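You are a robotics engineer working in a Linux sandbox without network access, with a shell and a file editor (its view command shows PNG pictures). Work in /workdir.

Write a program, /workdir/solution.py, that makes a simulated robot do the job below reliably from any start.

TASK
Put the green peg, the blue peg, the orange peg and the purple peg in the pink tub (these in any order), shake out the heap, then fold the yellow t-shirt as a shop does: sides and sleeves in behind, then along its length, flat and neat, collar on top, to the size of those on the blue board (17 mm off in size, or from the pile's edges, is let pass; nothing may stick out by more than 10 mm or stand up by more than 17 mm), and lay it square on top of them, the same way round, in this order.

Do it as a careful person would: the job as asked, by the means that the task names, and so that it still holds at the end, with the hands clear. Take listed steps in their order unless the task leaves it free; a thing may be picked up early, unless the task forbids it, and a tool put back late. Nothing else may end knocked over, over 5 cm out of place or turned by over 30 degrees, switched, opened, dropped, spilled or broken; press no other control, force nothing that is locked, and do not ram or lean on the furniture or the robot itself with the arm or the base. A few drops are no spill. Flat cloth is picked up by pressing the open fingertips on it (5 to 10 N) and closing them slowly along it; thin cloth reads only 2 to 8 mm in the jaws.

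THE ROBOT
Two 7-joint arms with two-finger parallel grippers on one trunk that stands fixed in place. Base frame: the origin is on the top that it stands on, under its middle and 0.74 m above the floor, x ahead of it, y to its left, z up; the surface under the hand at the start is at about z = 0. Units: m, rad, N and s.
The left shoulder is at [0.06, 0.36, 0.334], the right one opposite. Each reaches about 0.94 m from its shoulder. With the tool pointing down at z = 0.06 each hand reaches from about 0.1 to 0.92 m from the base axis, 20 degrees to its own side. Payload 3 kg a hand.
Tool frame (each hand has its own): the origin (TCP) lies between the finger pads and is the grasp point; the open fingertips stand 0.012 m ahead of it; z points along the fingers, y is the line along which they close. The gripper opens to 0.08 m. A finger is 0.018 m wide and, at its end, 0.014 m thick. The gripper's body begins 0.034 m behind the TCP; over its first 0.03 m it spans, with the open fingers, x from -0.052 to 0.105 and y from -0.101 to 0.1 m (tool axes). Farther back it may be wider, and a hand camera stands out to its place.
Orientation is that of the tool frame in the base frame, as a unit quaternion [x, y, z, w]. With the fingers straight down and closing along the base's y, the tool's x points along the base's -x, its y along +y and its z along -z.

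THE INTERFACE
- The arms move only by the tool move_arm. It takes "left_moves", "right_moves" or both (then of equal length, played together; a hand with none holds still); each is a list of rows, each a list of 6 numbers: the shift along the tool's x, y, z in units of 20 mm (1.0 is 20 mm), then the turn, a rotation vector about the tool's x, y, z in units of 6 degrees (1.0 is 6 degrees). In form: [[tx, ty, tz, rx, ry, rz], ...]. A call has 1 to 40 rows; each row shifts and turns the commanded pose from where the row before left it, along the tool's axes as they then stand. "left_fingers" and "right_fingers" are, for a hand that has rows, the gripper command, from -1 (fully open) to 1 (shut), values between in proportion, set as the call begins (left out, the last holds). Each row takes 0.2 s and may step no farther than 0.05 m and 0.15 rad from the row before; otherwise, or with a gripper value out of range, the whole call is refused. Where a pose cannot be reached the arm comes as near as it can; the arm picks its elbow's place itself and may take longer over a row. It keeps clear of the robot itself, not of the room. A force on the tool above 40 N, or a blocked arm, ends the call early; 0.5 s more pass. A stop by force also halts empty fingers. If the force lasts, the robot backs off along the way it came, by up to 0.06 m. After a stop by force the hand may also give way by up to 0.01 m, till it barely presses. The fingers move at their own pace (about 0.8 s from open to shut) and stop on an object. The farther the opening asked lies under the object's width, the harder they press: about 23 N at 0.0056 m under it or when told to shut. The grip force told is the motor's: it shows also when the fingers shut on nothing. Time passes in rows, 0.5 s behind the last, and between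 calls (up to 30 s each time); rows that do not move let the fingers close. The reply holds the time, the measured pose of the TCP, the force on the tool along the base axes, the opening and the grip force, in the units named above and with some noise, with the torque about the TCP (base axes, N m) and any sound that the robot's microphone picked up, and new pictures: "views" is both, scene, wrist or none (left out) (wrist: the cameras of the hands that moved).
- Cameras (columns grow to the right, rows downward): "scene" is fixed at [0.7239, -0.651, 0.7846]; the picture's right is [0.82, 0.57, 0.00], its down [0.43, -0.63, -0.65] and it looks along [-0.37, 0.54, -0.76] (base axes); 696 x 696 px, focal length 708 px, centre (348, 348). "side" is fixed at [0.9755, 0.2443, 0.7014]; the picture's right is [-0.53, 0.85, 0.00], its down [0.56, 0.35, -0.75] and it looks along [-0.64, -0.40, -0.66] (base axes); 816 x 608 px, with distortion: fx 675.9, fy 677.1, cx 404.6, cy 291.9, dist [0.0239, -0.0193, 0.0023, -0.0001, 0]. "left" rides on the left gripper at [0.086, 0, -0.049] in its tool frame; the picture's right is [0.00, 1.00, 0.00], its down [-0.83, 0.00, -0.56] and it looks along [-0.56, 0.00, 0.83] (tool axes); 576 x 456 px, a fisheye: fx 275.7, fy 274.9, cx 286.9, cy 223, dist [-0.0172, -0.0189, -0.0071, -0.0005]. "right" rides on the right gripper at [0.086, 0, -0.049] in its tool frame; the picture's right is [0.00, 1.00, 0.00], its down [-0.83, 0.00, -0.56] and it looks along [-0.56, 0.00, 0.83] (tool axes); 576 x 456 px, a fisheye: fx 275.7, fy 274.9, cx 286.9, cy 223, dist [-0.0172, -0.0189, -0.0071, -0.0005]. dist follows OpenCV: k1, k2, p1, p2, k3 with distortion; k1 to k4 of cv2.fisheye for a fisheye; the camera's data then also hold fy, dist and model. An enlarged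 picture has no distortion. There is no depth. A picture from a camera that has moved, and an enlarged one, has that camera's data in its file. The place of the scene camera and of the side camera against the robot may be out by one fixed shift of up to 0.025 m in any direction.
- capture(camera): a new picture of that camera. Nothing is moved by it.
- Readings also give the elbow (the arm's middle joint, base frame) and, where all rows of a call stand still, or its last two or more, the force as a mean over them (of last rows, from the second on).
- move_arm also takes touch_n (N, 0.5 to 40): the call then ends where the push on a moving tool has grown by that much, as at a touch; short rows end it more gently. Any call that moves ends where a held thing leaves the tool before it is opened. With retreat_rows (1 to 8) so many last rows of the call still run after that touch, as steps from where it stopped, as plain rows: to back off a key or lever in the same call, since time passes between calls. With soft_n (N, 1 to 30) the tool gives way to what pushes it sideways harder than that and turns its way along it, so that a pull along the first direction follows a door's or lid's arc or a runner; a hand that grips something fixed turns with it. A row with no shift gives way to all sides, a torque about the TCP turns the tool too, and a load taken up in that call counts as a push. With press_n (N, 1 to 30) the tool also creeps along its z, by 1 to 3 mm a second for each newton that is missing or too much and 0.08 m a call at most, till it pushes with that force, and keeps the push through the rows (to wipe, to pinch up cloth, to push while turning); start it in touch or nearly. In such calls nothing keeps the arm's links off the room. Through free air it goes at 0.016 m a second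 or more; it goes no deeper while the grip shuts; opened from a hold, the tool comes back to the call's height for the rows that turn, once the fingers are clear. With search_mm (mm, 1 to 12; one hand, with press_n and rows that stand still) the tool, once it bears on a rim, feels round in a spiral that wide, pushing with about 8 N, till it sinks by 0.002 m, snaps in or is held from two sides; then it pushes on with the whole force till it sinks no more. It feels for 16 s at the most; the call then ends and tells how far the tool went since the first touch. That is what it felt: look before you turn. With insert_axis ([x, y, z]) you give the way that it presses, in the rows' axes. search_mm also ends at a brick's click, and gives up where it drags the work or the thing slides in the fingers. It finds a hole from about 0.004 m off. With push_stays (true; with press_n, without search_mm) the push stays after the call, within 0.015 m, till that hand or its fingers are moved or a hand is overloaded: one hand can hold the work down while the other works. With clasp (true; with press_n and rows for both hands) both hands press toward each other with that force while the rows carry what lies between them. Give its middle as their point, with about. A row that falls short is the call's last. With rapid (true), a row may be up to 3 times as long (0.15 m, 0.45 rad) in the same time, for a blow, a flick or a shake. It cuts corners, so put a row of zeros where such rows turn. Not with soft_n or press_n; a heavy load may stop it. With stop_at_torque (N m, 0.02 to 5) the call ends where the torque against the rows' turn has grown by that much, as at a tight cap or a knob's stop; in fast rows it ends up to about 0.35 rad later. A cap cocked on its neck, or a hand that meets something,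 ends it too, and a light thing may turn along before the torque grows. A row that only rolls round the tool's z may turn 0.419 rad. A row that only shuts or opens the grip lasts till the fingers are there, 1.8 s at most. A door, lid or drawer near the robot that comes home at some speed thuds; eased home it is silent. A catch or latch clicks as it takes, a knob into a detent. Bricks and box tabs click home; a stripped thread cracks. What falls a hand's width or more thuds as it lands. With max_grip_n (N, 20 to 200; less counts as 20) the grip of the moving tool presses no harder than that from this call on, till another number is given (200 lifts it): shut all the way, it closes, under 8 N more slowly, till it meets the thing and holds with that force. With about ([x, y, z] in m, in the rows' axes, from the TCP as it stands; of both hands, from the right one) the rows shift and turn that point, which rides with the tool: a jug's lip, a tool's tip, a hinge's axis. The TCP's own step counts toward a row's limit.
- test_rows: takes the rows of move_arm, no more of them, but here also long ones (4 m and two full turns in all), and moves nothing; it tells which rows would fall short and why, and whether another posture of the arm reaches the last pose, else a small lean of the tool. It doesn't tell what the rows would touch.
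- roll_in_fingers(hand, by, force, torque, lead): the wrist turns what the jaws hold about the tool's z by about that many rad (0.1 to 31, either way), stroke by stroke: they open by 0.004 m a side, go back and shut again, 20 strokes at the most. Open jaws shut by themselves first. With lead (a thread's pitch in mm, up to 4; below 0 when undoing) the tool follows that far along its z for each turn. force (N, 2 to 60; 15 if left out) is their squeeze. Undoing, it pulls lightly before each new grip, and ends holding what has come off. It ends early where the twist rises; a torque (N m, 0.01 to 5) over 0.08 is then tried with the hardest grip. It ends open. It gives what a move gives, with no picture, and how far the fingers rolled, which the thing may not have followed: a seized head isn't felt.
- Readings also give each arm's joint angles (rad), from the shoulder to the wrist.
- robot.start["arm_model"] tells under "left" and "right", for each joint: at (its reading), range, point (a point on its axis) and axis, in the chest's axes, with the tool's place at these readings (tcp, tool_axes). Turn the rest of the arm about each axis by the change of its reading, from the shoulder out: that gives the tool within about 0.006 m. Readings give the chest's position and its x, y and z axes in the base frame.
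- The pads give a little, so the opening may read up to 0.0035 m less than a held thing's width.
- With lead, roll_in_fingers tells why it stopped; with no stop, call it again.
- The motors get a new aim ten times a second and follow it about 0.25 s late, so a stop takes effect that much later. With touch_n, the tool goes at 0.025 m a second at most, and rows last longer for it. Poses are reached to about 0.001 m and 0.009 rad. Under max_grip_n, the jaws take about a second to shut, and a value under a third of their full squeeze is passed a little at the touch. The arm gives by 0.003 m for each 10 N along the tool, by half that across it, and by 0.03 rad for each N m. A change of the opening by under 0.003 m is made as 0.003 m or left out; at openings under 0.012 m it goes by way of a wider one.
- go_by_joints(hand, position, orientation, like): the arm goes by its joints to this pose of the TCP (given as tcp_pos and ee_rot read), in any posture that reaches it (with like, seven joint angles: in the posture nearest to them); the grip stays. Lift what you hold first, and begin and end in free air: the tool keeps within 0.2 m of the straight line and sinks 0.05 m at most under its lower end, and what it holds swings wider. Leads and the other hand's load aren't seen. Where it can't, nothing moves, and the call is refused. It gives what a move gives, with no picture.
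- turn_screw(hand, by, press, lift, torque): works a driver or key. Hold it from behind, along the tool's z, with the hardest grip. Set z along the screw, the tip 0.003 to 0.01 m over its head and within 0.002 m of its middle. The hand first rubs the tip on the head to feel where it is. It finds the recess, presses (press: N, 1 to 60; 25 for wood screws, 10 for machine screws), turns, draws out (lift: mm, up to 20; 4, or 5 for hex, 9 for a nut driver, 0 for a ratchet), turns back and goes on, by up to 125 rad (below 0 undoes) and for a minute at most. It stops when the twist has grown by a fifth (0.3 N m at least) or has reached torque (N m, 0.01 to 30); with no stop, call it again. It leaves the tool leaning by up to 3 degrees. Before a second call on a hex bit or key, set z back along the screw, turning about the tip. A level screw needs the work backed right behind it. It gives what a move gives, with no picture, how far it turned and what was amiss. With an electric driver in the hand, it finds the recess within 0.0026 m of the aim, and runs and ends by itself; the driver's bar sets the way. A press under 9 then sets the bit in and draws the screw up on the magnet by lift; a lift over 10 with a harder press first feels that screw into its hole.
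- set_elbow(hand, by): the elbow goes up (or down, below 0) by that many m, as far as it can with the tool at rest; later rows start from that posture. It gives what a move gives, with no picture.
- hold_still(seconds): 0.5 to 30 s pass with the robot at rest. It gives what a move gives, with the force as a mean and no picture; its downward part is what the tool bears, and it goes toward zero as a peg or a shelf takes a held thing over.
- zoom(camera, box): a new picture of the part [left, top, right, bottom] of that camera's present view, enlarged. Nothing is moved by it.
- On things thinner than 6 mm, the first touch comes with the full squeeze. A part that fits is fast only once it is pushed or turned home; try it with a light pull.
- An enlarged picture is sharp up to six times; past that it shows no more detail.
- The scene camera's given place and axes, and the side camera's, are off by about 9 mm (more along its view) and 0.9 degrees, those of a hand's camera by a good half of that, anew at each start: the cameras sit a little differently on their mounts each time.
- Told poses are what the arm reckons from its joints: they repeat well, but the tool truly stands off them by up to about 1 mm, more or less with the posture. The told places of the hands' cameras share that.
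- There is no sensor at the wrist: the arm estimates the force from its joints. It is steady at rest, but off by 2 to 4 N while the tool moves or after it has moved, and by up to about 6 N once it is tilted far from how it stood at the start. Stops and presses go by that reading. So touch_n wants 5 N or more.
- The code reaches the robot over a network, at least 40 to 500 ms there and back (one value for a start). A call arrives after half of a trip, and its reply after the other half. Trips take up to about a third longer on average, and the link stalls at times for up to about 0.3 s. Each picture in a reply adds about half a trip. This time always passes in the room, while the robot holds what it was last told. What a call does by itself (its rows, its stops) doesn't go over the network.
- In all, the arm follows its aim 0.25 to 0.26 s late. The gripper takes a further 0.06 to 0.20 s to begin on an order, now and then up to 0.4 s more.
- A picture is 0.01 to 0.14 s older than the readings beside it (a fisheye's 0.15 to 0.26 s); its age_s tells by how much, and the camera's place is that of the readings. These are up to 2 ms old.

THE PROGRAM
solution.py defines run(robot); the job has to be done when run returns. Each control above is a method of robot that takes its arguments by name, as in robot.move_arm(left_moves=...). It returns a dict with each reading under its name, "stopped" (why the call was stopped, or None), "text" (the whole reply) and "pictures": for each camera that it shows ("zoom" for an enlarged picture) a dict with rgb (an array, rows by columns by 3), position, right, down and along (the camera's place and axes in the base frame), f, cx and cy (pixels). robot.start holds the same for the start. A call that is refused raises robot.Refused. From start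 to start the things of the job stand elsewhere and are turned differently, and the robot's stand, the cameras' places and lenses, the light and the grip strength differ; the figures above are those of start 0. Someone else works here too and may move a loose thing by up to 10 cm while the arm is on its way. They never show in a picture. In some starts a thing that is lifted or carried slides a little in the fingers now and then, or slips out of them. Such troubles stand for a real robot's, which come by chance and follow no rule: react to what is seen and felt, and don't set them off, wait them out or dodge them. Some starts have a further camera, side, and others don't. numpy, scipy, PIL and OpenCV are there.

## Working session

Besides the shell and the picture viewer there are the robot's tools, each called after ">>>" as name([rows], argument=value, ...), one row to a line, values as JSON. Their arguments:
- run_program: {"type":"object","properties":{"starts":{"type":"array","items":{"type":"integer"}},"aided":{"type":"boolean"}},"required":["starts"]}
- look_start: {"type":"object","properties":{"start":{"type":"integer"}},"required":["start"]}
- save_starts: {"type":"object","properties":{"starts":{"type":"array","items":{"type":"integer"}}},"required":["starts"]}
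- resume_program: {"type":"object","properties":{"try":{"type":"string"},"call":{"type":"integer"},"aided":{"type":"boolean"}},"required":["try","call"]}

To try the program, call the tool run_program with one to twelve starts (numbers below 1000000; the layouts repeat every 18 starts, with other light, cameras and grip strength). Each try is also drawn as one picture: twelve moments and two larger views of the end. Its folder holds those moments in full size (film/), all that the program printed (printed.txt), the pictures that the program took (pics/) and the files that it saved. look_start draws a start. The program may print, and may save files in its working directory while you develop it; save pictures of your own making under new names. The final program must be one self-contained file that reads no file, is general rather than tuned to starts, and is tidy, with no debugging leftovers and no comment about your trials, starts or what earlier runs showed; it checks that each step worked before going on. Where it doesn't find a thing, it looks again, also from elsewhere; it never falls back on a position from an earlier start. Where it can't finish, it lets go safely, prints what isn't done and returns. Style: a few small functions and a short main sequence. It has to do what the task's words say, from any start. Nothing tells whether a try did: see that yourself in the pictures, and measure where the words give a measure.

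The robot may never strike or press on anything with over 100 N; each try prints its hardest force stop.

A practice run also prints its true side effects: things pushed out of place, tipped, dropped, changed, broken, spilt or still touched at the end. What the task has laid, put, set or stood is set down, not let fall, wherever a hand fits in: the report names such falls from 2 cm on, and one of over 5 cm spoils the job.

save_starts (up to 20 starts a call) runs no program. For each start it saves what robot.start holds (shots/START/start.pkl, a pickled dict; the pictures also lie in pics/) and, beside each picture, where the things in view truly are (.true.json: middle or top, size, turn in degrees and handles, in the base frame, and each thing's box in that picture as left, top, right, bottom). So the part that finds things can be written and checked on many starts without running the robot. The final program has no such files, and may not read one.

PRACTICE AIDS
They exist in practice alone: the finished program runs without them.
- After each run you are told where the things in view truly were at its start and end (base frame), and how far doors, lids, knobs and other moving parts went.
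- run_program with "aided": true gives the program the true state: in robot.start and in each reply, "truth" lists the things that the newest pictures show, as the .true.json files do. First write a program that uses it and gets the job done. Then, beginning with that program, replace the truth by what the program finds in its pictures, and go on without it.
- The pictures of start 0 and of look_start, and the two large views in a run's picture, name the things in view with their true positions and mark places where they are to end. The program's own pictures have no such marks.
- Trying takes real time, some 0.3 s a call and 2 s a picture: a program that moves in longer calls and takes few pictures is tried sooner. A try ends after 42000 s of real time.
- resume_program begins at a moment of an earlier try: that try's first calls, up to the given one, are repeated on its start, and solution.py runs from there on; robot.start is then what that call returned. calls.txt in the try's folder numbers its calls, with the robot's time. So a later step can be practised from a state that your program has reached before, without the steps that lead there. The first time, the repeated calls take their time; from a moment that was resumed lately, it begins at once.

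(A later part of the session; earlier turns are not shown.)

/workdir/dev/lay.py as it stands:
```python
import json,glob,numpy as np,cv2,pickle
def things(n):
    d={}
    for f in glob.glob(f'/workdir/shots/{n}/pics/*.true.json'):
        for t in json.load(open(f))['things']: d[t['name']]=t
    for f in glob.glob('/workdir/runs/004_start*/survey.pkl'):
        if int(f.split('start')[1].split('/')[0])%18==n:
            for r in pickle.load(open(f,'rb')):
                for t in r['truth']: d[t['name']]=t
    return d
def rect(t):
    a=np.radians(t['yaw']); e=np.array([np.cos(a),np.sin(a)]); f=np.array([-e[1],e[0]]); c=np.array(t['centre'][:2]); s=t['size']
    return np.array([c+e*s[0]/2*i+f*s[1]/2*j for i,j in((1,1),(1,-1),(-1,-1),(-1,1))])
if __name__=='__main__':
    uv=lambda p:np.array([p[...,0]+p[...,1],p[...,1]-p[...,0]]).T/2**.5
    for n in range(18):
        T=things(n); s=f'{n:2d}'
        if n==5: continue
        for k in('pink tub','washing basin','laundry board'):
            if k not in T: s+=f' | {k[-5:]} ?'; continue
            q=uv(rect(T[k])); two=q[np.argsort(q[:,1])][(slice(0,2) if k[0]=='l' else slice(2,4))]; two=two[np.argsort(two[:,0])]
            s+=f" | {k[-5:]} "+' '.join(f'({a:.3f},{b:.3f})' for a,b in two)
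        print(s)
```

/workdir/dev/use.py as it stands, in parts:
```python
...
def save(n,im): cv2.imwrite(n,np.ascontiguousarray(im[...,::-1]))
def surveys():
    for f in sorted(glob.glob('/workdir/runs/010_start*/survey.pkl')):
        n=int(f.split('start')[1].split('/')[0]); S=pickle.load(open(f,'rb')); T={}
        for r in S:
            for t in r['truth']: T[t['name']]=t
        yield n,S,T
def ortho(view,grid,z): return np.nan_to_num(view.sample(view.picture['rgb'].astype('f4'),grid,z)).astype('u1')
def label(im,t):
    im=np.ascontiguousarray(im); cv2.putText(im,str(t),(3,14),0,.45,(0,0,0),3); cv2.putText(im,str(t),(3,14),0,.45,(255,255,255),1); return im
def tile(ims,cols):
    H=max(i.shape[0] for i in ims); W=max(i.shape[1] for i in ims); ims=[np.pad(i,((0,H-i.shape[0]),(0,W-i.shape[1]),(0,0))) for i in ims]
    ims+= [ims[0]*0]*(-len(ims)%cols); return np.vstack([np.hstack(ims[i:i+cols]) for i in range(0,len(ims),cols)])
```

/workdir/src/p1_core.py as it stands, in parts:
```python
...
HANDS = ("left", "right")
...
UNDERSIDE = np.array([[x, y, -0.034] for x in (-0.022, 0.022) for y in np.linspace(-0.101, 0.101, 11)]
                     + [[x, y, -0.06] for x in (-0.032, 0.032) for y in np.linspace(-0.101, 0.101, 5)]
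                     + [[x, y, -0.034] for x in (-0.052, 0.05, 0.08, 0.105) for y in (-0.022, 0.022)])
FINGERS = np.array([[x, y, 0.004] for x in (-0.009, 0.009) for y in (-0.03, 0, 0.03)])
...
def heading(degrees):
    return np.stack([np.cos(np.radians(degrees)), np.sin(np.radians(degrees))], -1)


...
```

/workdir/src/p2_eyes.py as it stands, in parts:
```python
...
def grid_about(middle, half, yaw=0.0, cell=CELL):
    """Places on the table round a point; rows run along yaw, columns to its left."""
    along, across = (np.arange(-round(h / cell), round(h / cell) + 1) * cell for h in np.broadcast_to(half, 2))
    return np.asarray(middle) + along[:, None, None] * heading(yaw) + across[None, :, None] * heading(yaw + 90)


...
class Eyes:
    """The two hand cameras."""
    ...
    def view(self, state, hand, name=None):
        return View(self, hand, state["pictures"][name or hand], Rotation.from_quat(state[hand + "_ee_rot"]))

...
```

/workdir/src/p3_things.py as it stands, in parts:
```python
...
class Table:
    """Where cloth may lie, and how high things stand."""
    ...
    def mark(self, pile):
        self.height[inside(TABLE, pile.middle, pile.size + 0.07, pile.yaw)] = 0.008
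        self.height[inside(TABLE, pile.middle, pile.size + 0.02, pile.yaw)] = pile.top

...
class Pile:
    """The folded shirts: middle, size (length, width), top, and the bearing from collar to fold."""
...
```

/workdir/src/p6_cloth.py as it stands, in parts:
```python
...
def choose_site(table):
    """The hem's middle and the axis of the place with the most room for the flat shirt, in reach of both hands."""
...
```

>>> run_program(starts=[162,164,165,167,168,171], aided=true)

```text
start 162: the program ran to its end; ended at 18 s after 7 calls; force stops 1, the hardest at 40 N; side effects: ts board is still touched; picture: runs/014_start162/film.png
truly, at the start (base frame, m): green peg middle [0.622, 0.008, 0.009], turned 157.0 degrees; tub top [0.553, -0.319, 0.004], turned 114.0 degrees; blue peg middle [0.556, 0.096, 0.009], turned 135.0 degrees; orange peg middle [0.479, 0.177, 0.009], turned 149.0 degrees; purple peg middle [0.545, -0.037, 0.009], turned -84.0 degrees; yellow t-shirt middle [0.464, -0.528, 0.032], its own corners (two of the hem, then the upper outer ends) [[0.522, -0.473, 0.001], [0.471, -0.526, 0.001], [0.362, -0.484, 0.001], [0.555, -0.551, 0.001]], the middle of its top edge [0.385, -0.565, 0.005], 21% lying open; pink tub middle [0.553, -0.319, 0.028], turned 114.0 degrees
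truly, at the end (base frame, m): green peg middle [0.622, 0.008, 0.009], turned 157.0 degrees; tub top [0.553, -0.319, 0.004], turned 114.0 degrees; blue peg middle [0.556, 0.096, 0.009], turned 135.0 degrees; orange peg middle [0.479, 0.177, 0.009], turned 149.0 degrees; purple peg middle [0.545, -0.037, 0.009], turned -84.0 degrees; yellow t-shirt middle [0.464, -0.528, 0.032], its own corners (two of the hem, then the upper outer ends) [[0.522, -0.473, 0.001], [0.471, -0.526, 0.001], [0.362, -0.484, 0.001], [0.555, -0.551, 0.001]], the middle of its top edge [0.385, -0.565, 0.005], 21% lying open; folded red t-shirt middle [0.264, 0.258, 0.018], turned 132.0 degrees; laundry board middle [0.266, 0.258, 0.004], turned 133.0 degrees; folded white t-shirt middle [0.262, 0.258, 0.039], turned 135.0 degrees
start [('laundry boar', [0.266, 0.258, 0.004], 133.0), ('folded red t', [0.264, 0.258, 0.018], 132.0), ('folded white', [0.262, 0.258, 0.039], 135.0)]
STOP 7 Trouble('a move was stopped: stopped in row 8 (right hand): the force on the tool passed its limit at 40 N (the readings are from after the stop); the commanded pose is now the measured one') ['play']
calls 7 real 126

start 164: the program ran to its end; ended at 15 s after 7 calls; force stops 1, the hardest at 40 N; side effects: none; picture: runs/014_start164/film.png
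truly, at the start (base frame, m): green peg middle [0.625, 0.03, 0.009], turned 109.0 degrees; tub top [0.584, -0.331, 0.004], turned 142.0 degrees; blue peg middle [0.423, -0.004, 0.009], turned -14.0 degrees; orange peg middle [0.475, 0.162, 0.009], turned 157.0 degrees; purple peg middle [0.534, -0.005, 0.009], turned 109.0 degrees; yellow t-shirt middle [0.521, -0.531, 0.032], its own corners (two of the hem, then the upper outer ends) [[0.567, -0.466, 0.001], [0.527, -0.528, 0.001], [0.412, -0.508, 0.001], [0.615, -0.536, 0.001]], the middle of its top edge [0.45, -0.583, 0.005], 20% lying open; pink tub middle [0.584, -0.331, 0.028], turned 142.0 degrees; washing basin middle [0.795, -0.237, 0.03], turned 134.0 degrees
truly, at the end (base frame, m): green peg middle [0.625, 0.03, 0.009], turned 109.0 degrees; tub top [0.584, -0.331, 0.004], turned 142.0 degrees; blue peg middle [0.423, -0.004, 0.009], turned -14.0 degrees; orange peg middle [0.475, 0.162, 0.009], turned 157.0 degrees; purple peg middle [0.534, -0.005, 0.009], turned 109.0 degrees; yellow t-shirt middle [0.521, -0.531, 0.032], its own corners (two of the hem, then the upper outer ends) [[0.567, -0.466, 0.001], [0.527, -0.528, 0.001], [0.412, -0.508, 0.001], [0.615, -0.536, 0.001]], the middle of its top edge [0.45, -0.583, 0.005], 20% lying open; folded red t-shirt middle [0.23, 0.209, 0.018], turned 123.0 degrees; laundry board middle [0.234, 0.206, 0.004], turned 125.0 degrees; folded white t-shirt middle [0.23, 0.206, 0.039], turned 126.0 degrees; footed flan rack middle [0.223, 0.173, -0.353], turned 135.0 degrees; cat puzzle base middle [0.4, -0.01, -0.347], turned 135.0 degrees
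start [('laundry boar', [0.234, 0.206, 0.004], 125.0), ('folded red t', [0.23, 0.209, 0.018], 123.0), ('folded white', [0.23, 0.206, 0.039], 126.0)]
STOP 7 Trouble('a move was stopped: stopped in row 2 (right hand): the force on the tool passed its limit at 40 N (the readings are from after the stop); the commanded pose is now the measured one') ['play']
calls 7 real 92

start 165: the program ran to its end; ended at 31 s after 14 calls; force stops 1, the hardest at 86 N; side effects: ts pile is still touched; picture: runs/014_start165/film.png
truly, at the start (base frame, m): green peg middle [0.543, -0.052, 0.009], turned 146.0 degrees; tub top [0.489, -0.373, 0.004], turned 153.0 degrees; blue peg middle [0.47, 0.006, 0.009], turned 152.0 degrees; orange peg middle [0.388, 0.094, 0.009], turned 28.0 degrees; purple peg middle [0.477, -0.124, 0.009], turned 151.0 degrees; yellow t-shirt middle [0.453, -0.627, 0.032], its own corners (two of the hem, then the upper outer ends) [[0.504, -0.566, 0.001], [0.46, -0.625, 0.001], [0.347, -0.595, 0.001], [0.546, -0.64, 0.001]], the middle of its top edge [0.378, -0.672, 0.005], 21% lying open; washing basin middle [0.679, -0.221, 0.03], turned 135.0 degrees; pink tub middle [0.489, -0.373, 0.028], turned 153.0 degrees
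truly, at the end (base frame, m): green peg middle [0.543, -0.052, 0.009], turned 146.0 degrees; tub top [0.489, -0.373, 0.004], turned 153.0 degrees; blue peg middle [0.47, 0.006, 0.009], turned 152.0 degrees; orange peg middle [0.388, 0.094, 0.009], turned 28.0 degrees; purple peg middle [0.477, -0.124, 0.009], turned 151.0 degrees; yellow t-shirt middle [0.453, -0.627, 0.032], its own corners (two of the hem, then the upper outer ends) [[0.504, -0.566, 0.001], [0.46, -0.625, 0.001], [0.347, -0.595, 0.001], [0.546, -0.64, 0.001]], the middle of its top edge [0.378, -0.672, 0.005], 21% lying open; folded white t-shirt middle [0.195, 0.094, 0.044], turned 118.0 degrees; folded red t-shirt middle [0.196, 0.109, 0.019], turned 115.0 degrees; laundry board middle [0.174, 0.151, 0.004], turned 118.0 degrees; footed flan rack middle [0.152, 0.103, -0.353], turned 135.0 degrees; cat puzzle base middle [0.329, -0.081, -0.347], turned 135.0 degrees
start [('laundry boar', [0.172, 0.154, 0.004], 118.0), ('folded red t', [0.172, 0.154, 0.018], 116.0), ('folded white', [0.168, 0.155, 0.039], 119.0)]
pressed [0.1863, 0.1284, 0.0572] [-0.8, -1.9, 5.1]
dragged [0.219, 0.0678, 0.0562] [-2.9, 5.3, 6.9]
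pulled [('laundry boar', [0.174, 0.15, 0.004], 118.0), ('folded red t', [0.198, 0.107, 0.018], 116.0), ('folded white', [0.195, 0.108, 0.039], 118.0)]
STOP 14 Trouble('a move was stopped: stopped in row 3 (right hand): the force on the tool passed its limit at 86 N (the readings are from after the stop); the commanded pose is now the measured one') ['follow', 'play']
calls 14 real 222

start 167: the program ran to its end; ended at 41 s after 19 calls; force stops 0; side effects: none; picture: runs/014_start167/film.png
truly, at the start (base frame, m): green peg middle [0.662, 0.051, 0.009], turned -7.0 degrees; tub top [0.366, -0.13, 0.004], turned 103.0 degrees; blue peg middle [0.653, 0.136, 0.009], turned 80.0 degrees; orange peg middle [0.647, 0.281, 0.009], turned 115.0 degrees; purple peg middle [0.489, 0.083, 0.009], turned 91.0 degrees; yellow t-shirt middle [0.194, -0.167, 0.032], its own corners (two of the hem, then the upper outer ends) [[0.274, -0.163, 0.001], [0.201, -0.17, 0.001], [0.144, -0.068, 0.001], [0.25, -0.244, 0.001]], the middle of its top edge [0.11, -0.145, 0.005], 21% lying open; washing basin middle [0.584, -0.163, 0.03], turned 97.0 degrees; pink tub middle [0.366, -0.13, 0.028], turned 103.0 degrees; folded white t-shirt middle [0.543, 0.566, 0.039], turned 73.0 degrees; folded red t-shirt middle [0.545, 0.562, 0.018], turned 71.0 degrees; laundry board middle [0.545, 0.562, 0.004], turned 72.0 degrees
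truly, at the end (base frame, m): green peg middle [0.662, 0.051, 0.009], turned -7.0 degrees; tub top [0.366, -0.13, 0.004], turned 103.0 degrees; blue peg middle [0.653, 0.136, 0.009], turned 80.0 degrees; orange peg middle [0.647, 0.281, 0.009], turned 115.0 degrees; purple peg middle [0.489, 0.083, 0.009], turned 91.0 degrees; yellow t-shirt middle [0.194, -0.167, 0.032], its own corners (two of the hem, then the upper outer ends) [[0.274, -0.163, 0.001], [0.201, -0.17, 0.001], [0.144, -0.068, 0.001], [0.25, -0.244, 0.001]], the middle of its top edge [0.11, -0.145, 0.005], 21% lying open; folded white t-shirt middle [0.542, 0.533, 0.039], turned 68.0 degrees; folded red t-shirt middle [0.546, 0.54, 0.018], turned 67.0 degrees; laundry board middle [0.553, 0.568, 0.004], turned 69.0 degrees
start [('laundry boar', [0.545, 0.562, 0.004], 72.0), ('folded red t', [0.545, 0.562, 0.018], 71.0), ('folded white', [0.543, 0.566, 0.039], 73.0)]
pressed [0.5363, 0.534, 0.0545] [-5.0, -4.3, 20.0]
dragged [0.5177, 0.4715, 0.0546] [2.2, 9.3, 18.5]
pulled [('laundry boar', [0.54, 0.546, 0.004], 72.0), ('folded red t', [0.527, 0.502, 0.018], 71.0), ('folded white', [0.525, 0.506, 0.039], 73.0)]
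pushed [0.5076, 0.4449, 0.0165] [-0.6, -3.2, 0.1]
back [('laundry boar', [0.553, 0.568, 0.004], 69.0), ('folded red t', [0.546, 0.54, 0.018], 67.0), ('folded white', [0.542, 0.533, 0.039], 68.0)]
calls 19 real 294

start 168: the program ran to its end; ended at 16 s after 7 calls; force stops 1, the hardest at 40 N; side effects: ts board is still touched; picture: runs/014_start168/film.png
truly, at the start (base frame, m): green peg middle [0.616, 0.001, 0.009], turned -47.0 degrees; tub top [0.553, -0.306, 0.004], turned 157.0 degrees; blue peg middle [0.559, 0.077, 0.009], turned 140.0 degrees; orange peg middle [0.482, 0.179, 0.009], turned 121.0 degrees; purple peg middle [0.516, -0.062, 0.009], turned -93.0 degrees; yellow t-shirt middle [0.525, -0.53, 0.032], its own corners (two of the hem, then the upper outer ends) [[0.579, -0.472, 0.001], [0.532, -0.528, 0.001], [0.421, -0.493, 0.001], [0.618, -0.548, 0.001]], the middle of its top edge [0.448, -0.572, 0.005], 21% lying open; pink tub middle [0.553, -0.306, 0.028], turned 157.0 degrees; washing basin middle [0.736, -0.202, 0.03], turned 133.0 degrees
truly, at the end (base frame, m): green peg middle [0.616, 0.001, 0.009], turned -47.0 degrees; tub top [0.553, -0.306, 0.004], turned 157.0 degrees; blue peg middle [0.559, 0.077, 0.009], turned 140.0 degrees; orange peg middle [0.482, 0.179, 0.009], turned 121.0 degrees; purple peg middle [0.516, -0.062, 0.009], turned -93.0 degrees; yellow t-shirt middle [0.525, -0.53, 0.032], its own corners (two of the hem, then the upper outer ends) [[0.579, -0.472, 0.001], [0.532, -0.528, 0.001], [0.421, -0.493, 0.001], [0.618, -0.548, 0.001]], the middle of its top edge [0.448, -0.572, 0.005], 21% lying open; folded red t-shirt middle [0.267, 0.24, 0.018], turned 135.0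 degrees; laundry board middle [0.268, 0.242, 0.004], turned 136.0 degrees; folded white t-shirt middle [0.264, 0.242, 0.039], turned 138.0 degrees
start [('laundry boar', [0.268, 0.242, 0.004], 136.0), ('folded red t', [0.267, 0.24, 0.018], 135.0), ('folded white', [0.264, 0.242, 0.039], 138.0)]
STOP 7 Trouble('a move was stopped: stopped in row 4 (right hand): the force on the tool passed its limit at 40 N (the readings are from after the stop); the commanded pose is now the measured one') ['play']
calls 7 real 102

start 171: the program ran to its end; ended at 43 s after 19 calls; force stops 0; side effects: none; picture: runs/014_start171/film.png
truly, at the start (base frame, m): green peg middle [0.625, 0.013, 0.009], turned 131.0 degrees; tub top [0.568, -0.315, 0.004], turned 124.0 degrees; blue peg middle [0.534, 0.085, 0.009], turned 171.0 degrees; orange peg middle [0.48, 0.149, 0.009], turned 146.0 degrees; purple peg middle [0.496, -0.135, 0.009], turned 49.0 degrees; yellow t-shirt middle [0.499, -0.551, 0.032], its own corners (two of the hem, then the upper outer ends) [[0.536, -0.481, 0.001], [0.505, -0.548, 0.001], [0.388, -0.543, 0.001], [0.593, -0.544, 0.001]], the middle of its top edge [0.436, -0.612, 0.005], 21% lying open; pink tub middle [0.568, -0.315, 0.028], turned 124.0 degrees
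truly, at the end (base frame, m): green peg middle [0.625, 0.013, 0.009], turned 131.0 degrees; tub top [0.568, -0.315, 0.004], turned 124.0 degrees; blue peg middle [0.534, 0.085, 0.009], turned 171.0 degrees; orange peg middle [0.48, 0.149, 0.009], turned 146.0 degrees; purple peg middle [0.496, -0.135, 0.009], turned 49.0 degrees; yellow t-shirt middle [0.499, -0.551, 0.032], its own corners (two of the hem, then the upper outer ends) [[0.536, -0.481, 0.001], [0.505, -0.548, 0.001], [0.388, -0.543, 0.001], [0.593, -0.544, 0.001]], the middle of its top edge [0.436, -0.612, 0.005], 21% lying open; folded white t-shirt middle [0.262, 0.275, 0.039], turned 137.0 degrees; folded red t-shirt middle [0.265, 0.274, 0.018], turned 135.0 degrees; laundry board middle [0.265, 0.276, 0.004], turned 136.0 degrees
start [('laundry boar', [0.263, 0.276, 0.004], 137.0), ('folded red t', [0.262, 0.273, 0.018], 136.0), ('folded white', [0.259, 0.276, 0.039], 139.0)]
pressed [0.358, 0.2162, 0.0201] [-2.7, -0.7, 3.7]
dragged [0.4064, 0.1701, 0.0122] [-5.9, 5.3, 4.6]
pulled [('laundry boar', [0.276, 0.265, 0.004], 137.0), ('folded red t', [0.276, 0.261, 0.018], 136.0), ('folded white', [0.272, 0.264, 0.039], 139.0)]
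pushed [0.3534, 0.1918, 0.0169] [-1.0, 1.5, -2.3]
back [('laundry boar', [0.265, 0.276, 0.004], 136.0), ('folded red t', [0.265, 0.274, 0.018], 135.0), ('folded white', [0.262, 0.275, 0.039], 137.0)]
calls 19 real 288
```

```bash
cd /workdir; for s in 162 164 168 171; do echo == $s; grep -v SHIRT runs/014_start$s/log.txt | cut -c1-330 | sed -n '6,22p' | grep -v '^ *File\|Traceback'; done; ls runs/014_start171 runs/014_start171/pics
```

```text
== 162
4 capture show t=None real=60 
       ['taken']
5 move_arm go/travel/play t=13.6 real=89  | l25 [0.3009, 0.6591, 0.3193] [0, 0, 0] F[-0.3, -2.6, -3.2] g0.08 0.1 el[-0.09, 0.4, 0.62] | r25 [0.355, 0.1921, 0.1195] [133, 0, 0] F[-0.2, 0.7, -0.5] g0.08 0.0 el[0.28, -0.22, 0.54]
6 move_arm follow/play t=15.1 real=98  | r4 [0.3559, 0.1909, 0.0225] [133, 0, 0] F[-0.9, 0.7, 0.4] g0.08 0.1 el[0.3, -0.19, 0.48]
7 move_arm play t=17.5 real=126 stopped in row 8 (right hand): the force on the tool passed its limit at 40 N (the readings are from after the stop); the commanded pose is now the measured one | r8 [0.3573, 0.1913, 0.0207] [133, 0, 0] F[-0.4, 0.7, 1.5] g0.08 0.1 el[0.29, -0.19, 0.48]
       ['stops so far: 1, the hardest at 40 N', 'stopped in row 8 (right hand): the force on the tool passed its limit at 40 N (the readings are from after the stop); the commanded pose is now the measured one']
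    try: (MAIN or _run)(Spy(robot))
         ~~~~~~~~~~~~~~^^^^^^^^^^^^
    arms.play({hand: np.tile(arms.pose(hand), (8, 1))}, press_n=K['n'], views='wrist'); print('pressed', arms.state[hand + '_tcp_pos'], arms.state[hand + '_force'])
    ~~~~~~~~~^^^^^^^^^^^^^^^^^^^^^^^^^^^^^^^^^^^^^^^^^^^^^^^^^^^^^^^^^^^^^^^^^^^^^^^^^
    raise Trouble(f"a move was stopped: {self.state['stopped']}")
<run_path>.Trouble: a move was stopped: stopped in row 8 (right hand): the force on the tool passed its limit at 40 N (the readings are from after the stop); the commanded pose is now the measured one

== 164
4 capture show t=None real=56 
       ['taken']
5 move_arm go/travel/play t=12.9 real=77  | l21 [0.2994, 0.6607, 0.3202] [0, 0, 0] F[-0.5, -1.2, 2.4] g0.0799 0.0 el[-0.09, 0.4, 0.62] | r21 [0.313, 0.1277, 0.1204] [125, 0, 0] F[0.5, -0.2, -0.4] g0.0799 0.0 el[0.24, -0.25, 0.59]
6 move_arm follow/play t=14.3 real=84  | r4 [0.3138, 0.1276, 0.022] [125, 0, 0] F[0.1, 0.3, -1.0] g0.0799 0.1 el[0.27, -0.21, 0.53]
7 move_arm play t=15.2 real=92 stopped in row 2 (right hand): the force on the tool passed its limit at 40 N (the readings are from after the stop); the commanded pose is now the measured one | r8 [0.3139, 0.1272, 0.0204] [125, 0, 0] F[0.1, 1.0, 0.9] g0.0799 0.2 el[0.27, -0.21, 0.53]
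       ['stops so far: 1, the hardest at 40 N', 'stopped in row 2 (right hand): the force on the tool passed its limit at 40 N (the readings are from after the stop); the commanded pose is now the measured one']
    try: (MAIN or _run)(Spy(robot))
         ~~~~~~~~~~~~~~^^^^^^^^^^^^
    arms.play({hand: np.tile(arms.pose(hand), (8, 1))}, press_n=K['n'], views='wrist'); print('pressed', arms.state[hand + '_tcp_pos'], arms.state[hand + '_force'])
    ~~~~~~~~~^^^^^^^^^^^^^^^^^^^^^^^^^^^^^^^^^^^^^^^^^^^^^^^^^^^^^^^^^^^^^^^^^^^^^^^^^
    raise Trouble(f"a move was stopped: {self.state['stopped']}")
<run_path>.Trouble: a move was stopped: stopped in row 2 (right hand): the force on the tool passed its limit at 40 N (the readings are from after the stop); the commanded pose is now the measured one

== 168
4 capture show t=None real=50 
       ['taken']
5 move_arm go/travel/play t=13.7 real=79  | l27 [0.2988, 0.6605, 0.3202] [0, 0, 0] F[-0.4, 0.7, -1.1] g0.08 0.1 el[-0.08, 0.39, 0.63] | r27 [0.3606, 0.1805, 0.1198] [136, -10, 0] F[0.4, 1.1, 2.5] g0.08 0.1 el[0.28, -0.24, 0.54]
6 move_arm follow/play t=15.1 real=88  | r4 [0.3618, 0.1797, 0.0226] [136, -10, 0] F[0.6, 1.8, 1.4] g0.08 0.1 el[0.31, -0.21, 0.49]
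7 move_arm play t=16.4 real=102 stopped in row 4 (right hand): the force on the tool passed its limit at 40 N (the readings are from after the stop); the commanded pose is now the measured one | r8 [0.3623, 0.1809, 0.0209] [136, -10, 0] F[1.6, -0.9, 2.8] g0.08 0.0 el[0.31, -0.21, 0.49]
       ['stops so far: 1, the hardest at 40 N', 'stopped in row 4 (right hand): the force on the tool passed its limit at 40 N (the readings are from after the stop); the commanded pose is now the measured one']
    try: (MAIN or _run)(Spy(robot))
         ~~~~~~~~~~~~~~^^^^^^^^^^^^
    arms.play({hand: np.tile(arms.pose(hand), (8, 1))}, press_n=K['n'], views='wrist'); print('pressed', arms.state[hand + '_tcp_pos'], arms.state[hand + '_force'])
    ~~~~~~~~~^^^^^^^^^^^^^^^^^^^^^^^^^^^^^^^^^^^^^^^^^^^^^^^^^^^^^^^^^^^^^^^^^^^^^^^^^
    raise Trouble(f"a move was stopped: {self.state['stopped']}")
<run_path>.Trouble: a move was stopped: stopped in row 4 (right hand): the force on the tool passed its limit at 40 N (the readings are from after the stop); the commanded pose is now the measured one

== 171
4 capture show t=None real=56 
       ['taken']
5 move_arm go/travel/play t=13.7 real=83  | l25 [0.3001, 0.6601, 0.3191] [0, 0, 0] F[-2.3, 0.8, 1.3] g0.08 0.0 el[-0.08, 0.39, 0.63] | r25 [0.3565, 0.2155, 0.1204] [137, 0, 0] F[-1.5, -0.1, 0.0] g0.08 0.1 el[0.28, -0.21, 0.52]
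6 move_arm follow/play t=15.2 real=91  | r4 [0.357, 0.2154, 0.022] [137, 0, 0] F[-2.7, 0.1, -1.4] g0.08 0.1 el[0.3, -0.18, 0.47]
7 move_arm play t=17.4 real=114  | r8 [0.358, 0.2162, 0.0201] [137, 0, 0] F[-2.7, -0.7, 3.7] g0.08 0.0 el[0.3, -0.18, 0.47]
8 move_arm follow/play t=20.1 real=144  | r10 [0.4064, 0.1701, 0.0122] [138, 0, 0] F[-5.9, 5.3, 4.6] g0.08 0.0 el[0.31, -0.21, 0.47]
9 move_arm follow/play t=21.4 real=152  | r3 [0.4086, 0.1677, 0.1266] [137, 0, 0] F[-1.2, 0.5, -1.7] g0.08 0.0 el[0.28, -0.24, 0.54]
10 move_arm look/go/travel/play t=26.3 real=181  | l21 [0.3968, 0.1864, 0.3446] [-27, 22, 0] F[-0.1, -0.8, 1.2] g0.08 0.0 el[0.05, 0.36, 0.66] | r21 [0.3817, -0.5796, 0.3197] [15, 0, 0] F[-1.4, 1.6, -2.3] g0.08 0.1 el[0.03, -0.28, 0.65]
11 zoom show/look_saved/look t=None real=185 
       ['1.70 times; it has an f, cx and cy of its own']
12 capture show t=None real=189 
       ['taken']
13 move_arm go/travel/play t=32.1 real=217  | l22 [0.3023, 0.6602, 0.3207] [0, 0, 0] F[-0.7, -1.6, 1.2] g0.08 0.1 el[-0.08, 0.39, 0.63] | r22 [0.3756, 0.1703, 0.1228] [137, -20, 0] F[-3.2, 1.5, -1.3] g0.08 0.1 el[0.28, -0.25, 0.55]
14 move_arm follow/play t=33.4 real=224  | r3 [0.3788, 0.1701, 0.0169] [137, -20, 0] F[-1.8, 0.9, -1.6] g0.08 0.1 el[0.31, -0.22, 0.49]
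15 move_arm follow/play t=35.0 real=238  | r5 [0.3534, 0.1918, 0.0169] [137, -20, 0] F[-1.0, 1.5, -2.3] g0.08 0.0 el[0.3, -0.2, 0.48]
16 move_arm follow/play t=36.6 real=247  | r4 [0.3682, 0.178, 0.1288] [137, -20, 0] F[-0.9, 1.3, -4.0] g0.08 0.0 el[0.28, -0.25, 0.55]
17 move_arm look/go/travel/play t=42.6 real=281  | l27 [0.3, 0.6603, 0.3208] [0, 0, 0] F[-1.1, -0.1, -0.3] g0.08 0.0 el[-0.08, 0.39, 0.63] | r27 [0.3512, 0.2477, 0.3434] [-17, 23, 0] F[-2.7, 2.0, -2.8] g0.08 0.0 el[0.2, -0.19, 0.58]
runs/014_start171:
calls.txt
film
film.png
log.txt
look003.pkl
look011.pkl
look018.pkl
pics
printed.txt
solution.py

runs/014_start171/pics:
000_left.json
000_left.png
000_right.json
000_right.png
000_scene.json
000_scene.png
000_side.json
000_side.png
001_left.json
001_left.png
001_right.json
001_right.png
002_left.json
002_left.png
002_right.json
002_right.png
004_zoom.json
004_zoom.png
005_scene.json
005_scene.png
009_right.json
009_right.png
010_right.json
010_right.png
013_left.json
013_left.png
013_right.json
013_right.png
015_zoom.json
015_zoom.png
016_scene.json
016_scene.png
020_right.json
020_right.png
022_left.json
022_left.png
022_right.json
022_right.png
024_zoom.json
024_zoom.png
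025_scene.json
025_scene.png
```

View /workdir/runs/014_start171/film.png

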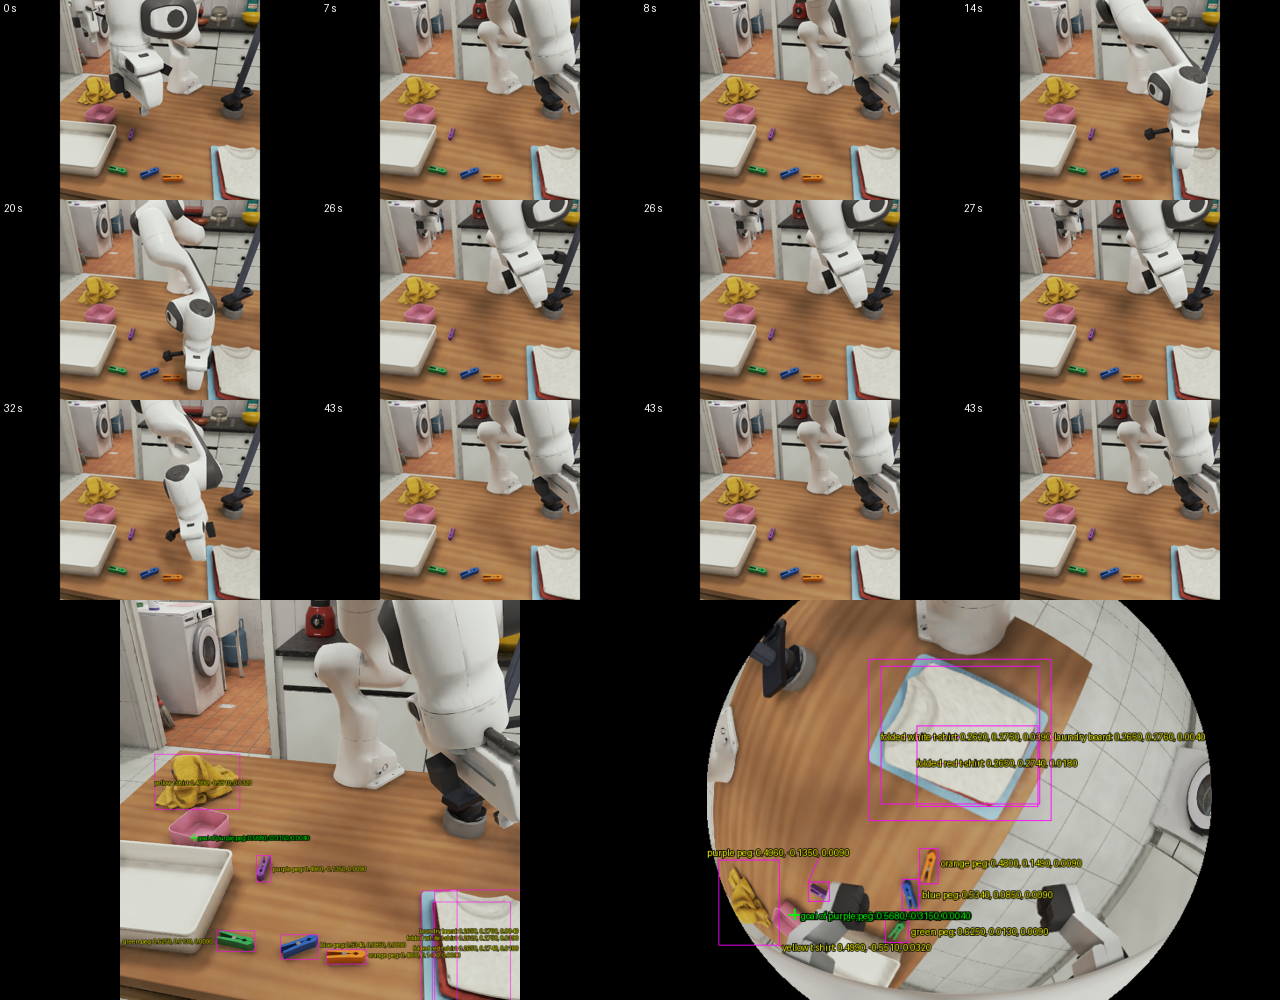

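```bash
cd /workdir; cat dev/dry.py dev/synth.py dev/use.py; nproc
```

```text
import use
from use import *
exec(open('synth.py').read(),use.__dict__)
class Robot:
    class Refused(Exception): pass
    def __init__(s,start): s.start=s.r=dict(start); s.n=0; s.t=0
    def move_arm(s,**k):
        s.n+=1; r=s.r=dict(s.r); r['text']=''; r['stopped']='touch' if 'touch_n' in k else None; m=3 if k.get('rapid') else 1
        L=[len(k[h+'_moves']) for h in HANDS if h+'_moves' in k]; assert len(set(L))==1 and 1<=L[0]<=40,L
        for h in HANDS:
            p,R=np.array(r[h+'_tcp_pos']),Rotation.from_quat(r[h+'_ee_rot']); bad=None
            for i,row in enumerate(k.get(h+'_moves',[])[:(5 if 'touch_n' in k else 40)]):
                t,w=np.array(row[:3])*0.02,np.radians(np.array(row[3:])*6)
                assert norm(t)<=0.05*m and norm(w)<=0.15*m,('step',s.n,h,i,t,w)
                p=p+R.apply(t); R=R*Rotation.from_rotvec(w); q=unwound(h,np.r_[p,(R*DOWN.inv()).as_euler('ZYX',degrees=True)])[None]
                mm=[reach_margin(h,q)[0]+0.012,body_margin(q)[0]+0.015,s.work.table.headroom(q)[0]+0.002]
                if min(mm)<0 and (bad is None or min(mm)<bad[0]): bad=(round(min(mm),3),int(np.argmin(mm)),i,q[0].round(2).tolist())
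            if bad: print('   !!',s.n,sys._getframe(3).f_code.co_name,sys._getframe(4).f_code.co_name,h,bad)
            r[h+'_tcp_pos']=p; r[h+'_ee_rot']=R.as_quat()
            if h+'_fingers' in k: r[h+'_finger_gap']=max(0.004,0.04*(1-k[h+'_fingers'])); r[h+'_grip_force']=30*(k[h+'_fingers']==1)
        s.t+=0.2*L[0]+0.8; return r
    def test_rows(s,**k):
        assert all(len(v)<=40 and norm(np.array(v)[:,:3]).sum()*0.02<4 for v in k.values()); return {'text':''}
    def zoom(s,**k): return {'pictures':{'zoom':s.r['pictures']['left']}}
only=[int(a) for a in sys.argv[1:] if a.isdigit()]; verbose='v' in sys.argv
for a in sys.argv[1:]:
    if '=' in a: K[a.split('=')[0]]=eval(a.split('=')[1])
keep={k:use.__dict__[k] for k in('choose_site','pull_out','fold_first_side','pinch')}; init=Outline.__init__; look=Work.look; plan=Work.approach
for n,S,T in surveys():
    if only and n%18 not in only: continue
    use.__dict__.update(keep); Outline.__init__=init; use.synth_patch({})
    rb=Robot(S[-1]); w=rb.work=Work(rb); V=[w.eyes.view(r,h) for r in S for h in HANDS]
    def lk(s,middle,*a):
        look(s,middle,*a); g=grid_about(middle,0.15,0,0.01); return min(V,key=lambda v:np.isnan(v.shows(g,0,'table')).mean()*5+norm(v.mount()[0][:2]-middle))
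    def pl(s,ways,upright,opening):
        W,lack=fitted(s.table,ways,upright); name=sys._getframe(3).f_code.co_name
        if verbose or lack>0.004: print('  ',name,'lack %.3f'%lack,{h:[tuple(q[3:].round().astype(int).tolist()) for q in W[h]] for h in W} if verbose else '')
        return plan(s,ways,upright,opening)
    Work.look=lk; Work.approach=pl; w.arms.table=Table(V,UNDERSIDE); tub=find_tub(V)
    print(n%18,[(lambda r:(r[0][0],r[1][1,4].round(),r[1][4,4].round()))(peg_ways(w,sightings_of(V,c)[0][1:],tub,i)) for i,c in enumerate(PEGS)] if 'p' in sys.argv else '')
    try: do_shirt(w,V)
    except Trouble as e:
        import traceback; print('   TROUBLE',e,[f.name for f in traceback.extract_tb(e.__traceback__)])
    print('   calls',rb.n,'time %.0f'%rb.t)

# ---- dev: synthetic outlines for dry runs
def synth_patch(state):
    def poly(P,origin,yaw):
        P=np.array(P); g=grid_about([0,0],0.5,0); m=np.zeros(g.shape[:2],'u1')
        cv2.fillPoly(m,[((P-g[0,0])/CELL)[:,::-1].round().astype('i4')],1); return origin+g[m>0]@heading(np.array([yaw,yaw+90]))
    sym=lambda H:H+[(a,-c) for a,c in H[::-1]]
    half=[(0,.156),(-.26,.156),(-.27,.2),(-.33,.2),(-.39,.125),(-.446,.055)]; cut=[(0,.092),(-.42,.092),(-.446,.055)]
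    real=Outline.__init__; cs=choose_site; po=pull_out
    def site(t): state['site']=cs(t); return state['site']
    def pull(w,h): state['heap']=h; state['drawn']=po(w,h); return state['drawn']
    ff=fold_first_side; pn=pinch
    def first(w,sh):
        state['side']=ff(w,sh); W=state['ways']['left']; state['shift']=(W[-3][:2]-W[0][:2])+0.0245*state['side']*sh.axes[1]
        print('   first side',state['side'],'shift %.3f'%norm(state['shift'])); return state['side']
    def pin(w,ways,*a,**k): state['ways']=ways; return pn(w,ways,*a,**k)
    globals().update(fold_first_side=first,pinch=pin,choose_site=site,pull_out=pull,check_hold=lambda *a:None)
    def init(s,view,middle,yaw,z=0.004):
        k=state['k']=state.get('k',-1)+1; hem,ax=state['site']
        if k==0: return real(s,view,middle,yaw,z)
        if k==1:
            m,l=state['drawn']; far=state['heap'].tip(l+180); L=norm(m-far)+0.015
            s.points=poly([(L,.02),(L,-.02),(0,-.1),(-L,-.03),(-L,.03),(0,.1)],m,l)
        else: s.points=poly([sym([(0,.156),(-.25,.156),(-.27,.2),(-.3,.2)]),sym(half),cut+[(a,-c) for a,c in half[::-1]],sym(cut),sym([(-.218,.092)]+cut[1:])][k-2]*np.array([1,state.get('side',1)]),hem+state.get('shift',0),ax)
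        if k==6: s.points=s.points-s.points.mean(0)+middle
        s.view=view; s.middle=s.points.mean(0); s.turn_to(yaw)
    Outline.__init__=init
import sys,glob,pickle,numpy as np,cv2
sys.path.insert(0,'/workdir/dev')
exec(''.join(open(f).read() for f in sorted(glob.glob('/workdir/src/p[0-9]_*.py'))))
from lay import things,rect
def save(n,im): cv2.imwrite(n,np.ascontiguousarray(im[...,::-1]))
def surveys():
    for f in sorted(glob.glob('/workdir/runs/010_start*/survey.pkl')):
        n=int(f.split('start')[1].split('/')[0]); S=pickle.load(open(f,'rb')); T={}
        for r in S:
            for t in r['truth']: T[t['name']]=t
        yield n,S,T
def ortho(view,grid,z): return np.nan_to_num(view.sample(view.picture['rgb'].astype('f4'),grid,z)).astype('u1')
def label(im,t):
    im=np.ascontiguousarray(im); cv2.putText(im,str(t),(3,14),0,.45,(0,0,0),3); cv2.putText(im,str(t),(3,14),0,.45,(255,255,255),1); return im
def tile(ims,cols):
    H=max(i.shape[0] for i in ims); W=max(i.shape[1] for i in ims); ims=[np.pad(i,((0,H-i.shape[0]),(0,W-i.shape[1]),(0,0))) for i in ims]
    ims+= [ims[0]*0]*(-len(ims)%cols); return np.vstack([np.hstack(ims[i:i+cols]) for i in range(0,len(ims),cols)])
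2
```

```bash
cd /workdir/dev; cat > t_map.py <<'E'
from use import *
ims=[]; D={}
for n,S,T in surveys():
    w=Eyes(); V=[w.view(r,h) for r in S for h in HANDS]
    t=Table(V,np.vstack([UNDERSIDE,FINGERS])); p=Pile(V); t.mark(p); hem,yaw=choose_site(t)
    D[n%18]=(t,p,hem,yaw,T)
    yw=0 if n%18==5 else 45; mid=np.array([0.42,0.15]) if n%18==5 else np.array([0.36,-0.06])
    g=grid_about(mid,(0.48,0.6),yw,0.003)[::-1,::-1]
    im=ortho(V[0],g,0); im2=ortho(V[1],g,0); im=np.where((im.sum(2)==0)[...,None]|((g-mid)@heading(yw+90)<-0.1)[...,None]&(im2.sum(2)>0)[...,None],im2,im).copy()
    px=lambda q:np.round(np.c_[200-(q-mid)@heading(yw+90)/0.003,160-(q-mid)@heading(yw)/0.003]).astype('i4')
    ax=heading(np.array([yaw,yaw+90]))
    cv2.polylines(im,[px(hem+np.array([(0,.092),(-.446,.092),(-.446,-.092),(0,-.092)])@ax)],True,(0,255,0),1)
    cv2.polylines(im,[px(hem+np.array([(0,.156),(-.446,.156),(-.446,-.156),(0,-.156)])@ax)],True,(255,255,0),1)
    for k in('pink tub','washing basin','laundry board'): cv2.polylines(im,[px(rect(T[k]))],True,(255,0,0),1)
    for c,r in (((0,0),.06),((.06,.36),.1),((.06,-.36),.1)): cv2.circle(im,tuple(px(np.array([c]))[0].tolist()),int(r/.003),(0,255,255),1)
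    ims.append(label(im,f'{n%18} site {yaw} pile {p.yaw:.0f}'))
pickle.dump({k:(t.room,t.height,p.middle,p.size,p.yaw,hem,yaw,T) for k,(t,p,hem,yaw,T) in D.items()},open('maps.pkl','wb'))
save('v/a.jpg',tile(ims,4))
E
python3 t_map.py
```

```text
Traceback (most recent call last):
  File "/workdir/dev/t_map.py", line 14, in <module>
    for k in('pink tub','washing basin','laundry board'): cv2.polylines(im,[px(rect(T[k]))],True,(255,0,0),1)
                                                                                    ~^^^
KeyError: 'laundry board'
```

View /workdir/dev/v/a.jpg

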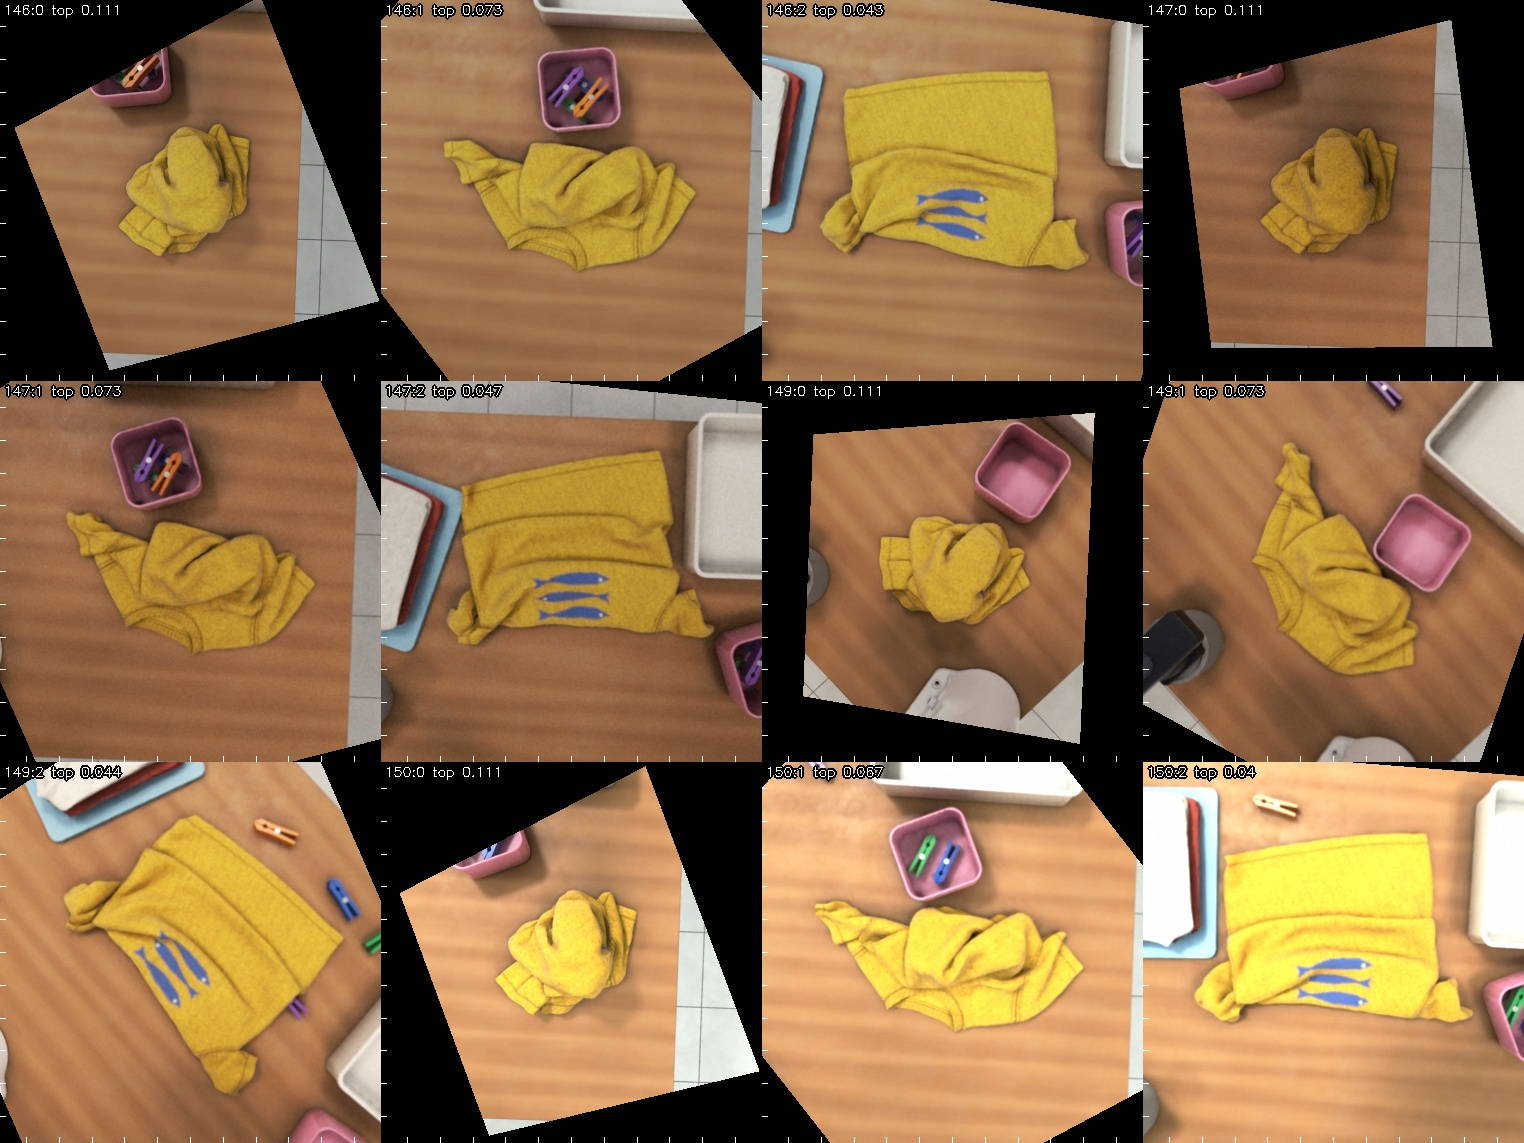

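```bash
cd /workdir/dev; sed -i "s/for k in('pink tub','washing basin','laundry board'): cv2/for k in {'pink tub','washing basin','laundry board'}\&set(T): cv2/" t_map.py; python3 t_map.py && echo ok
```

```text
ok
```

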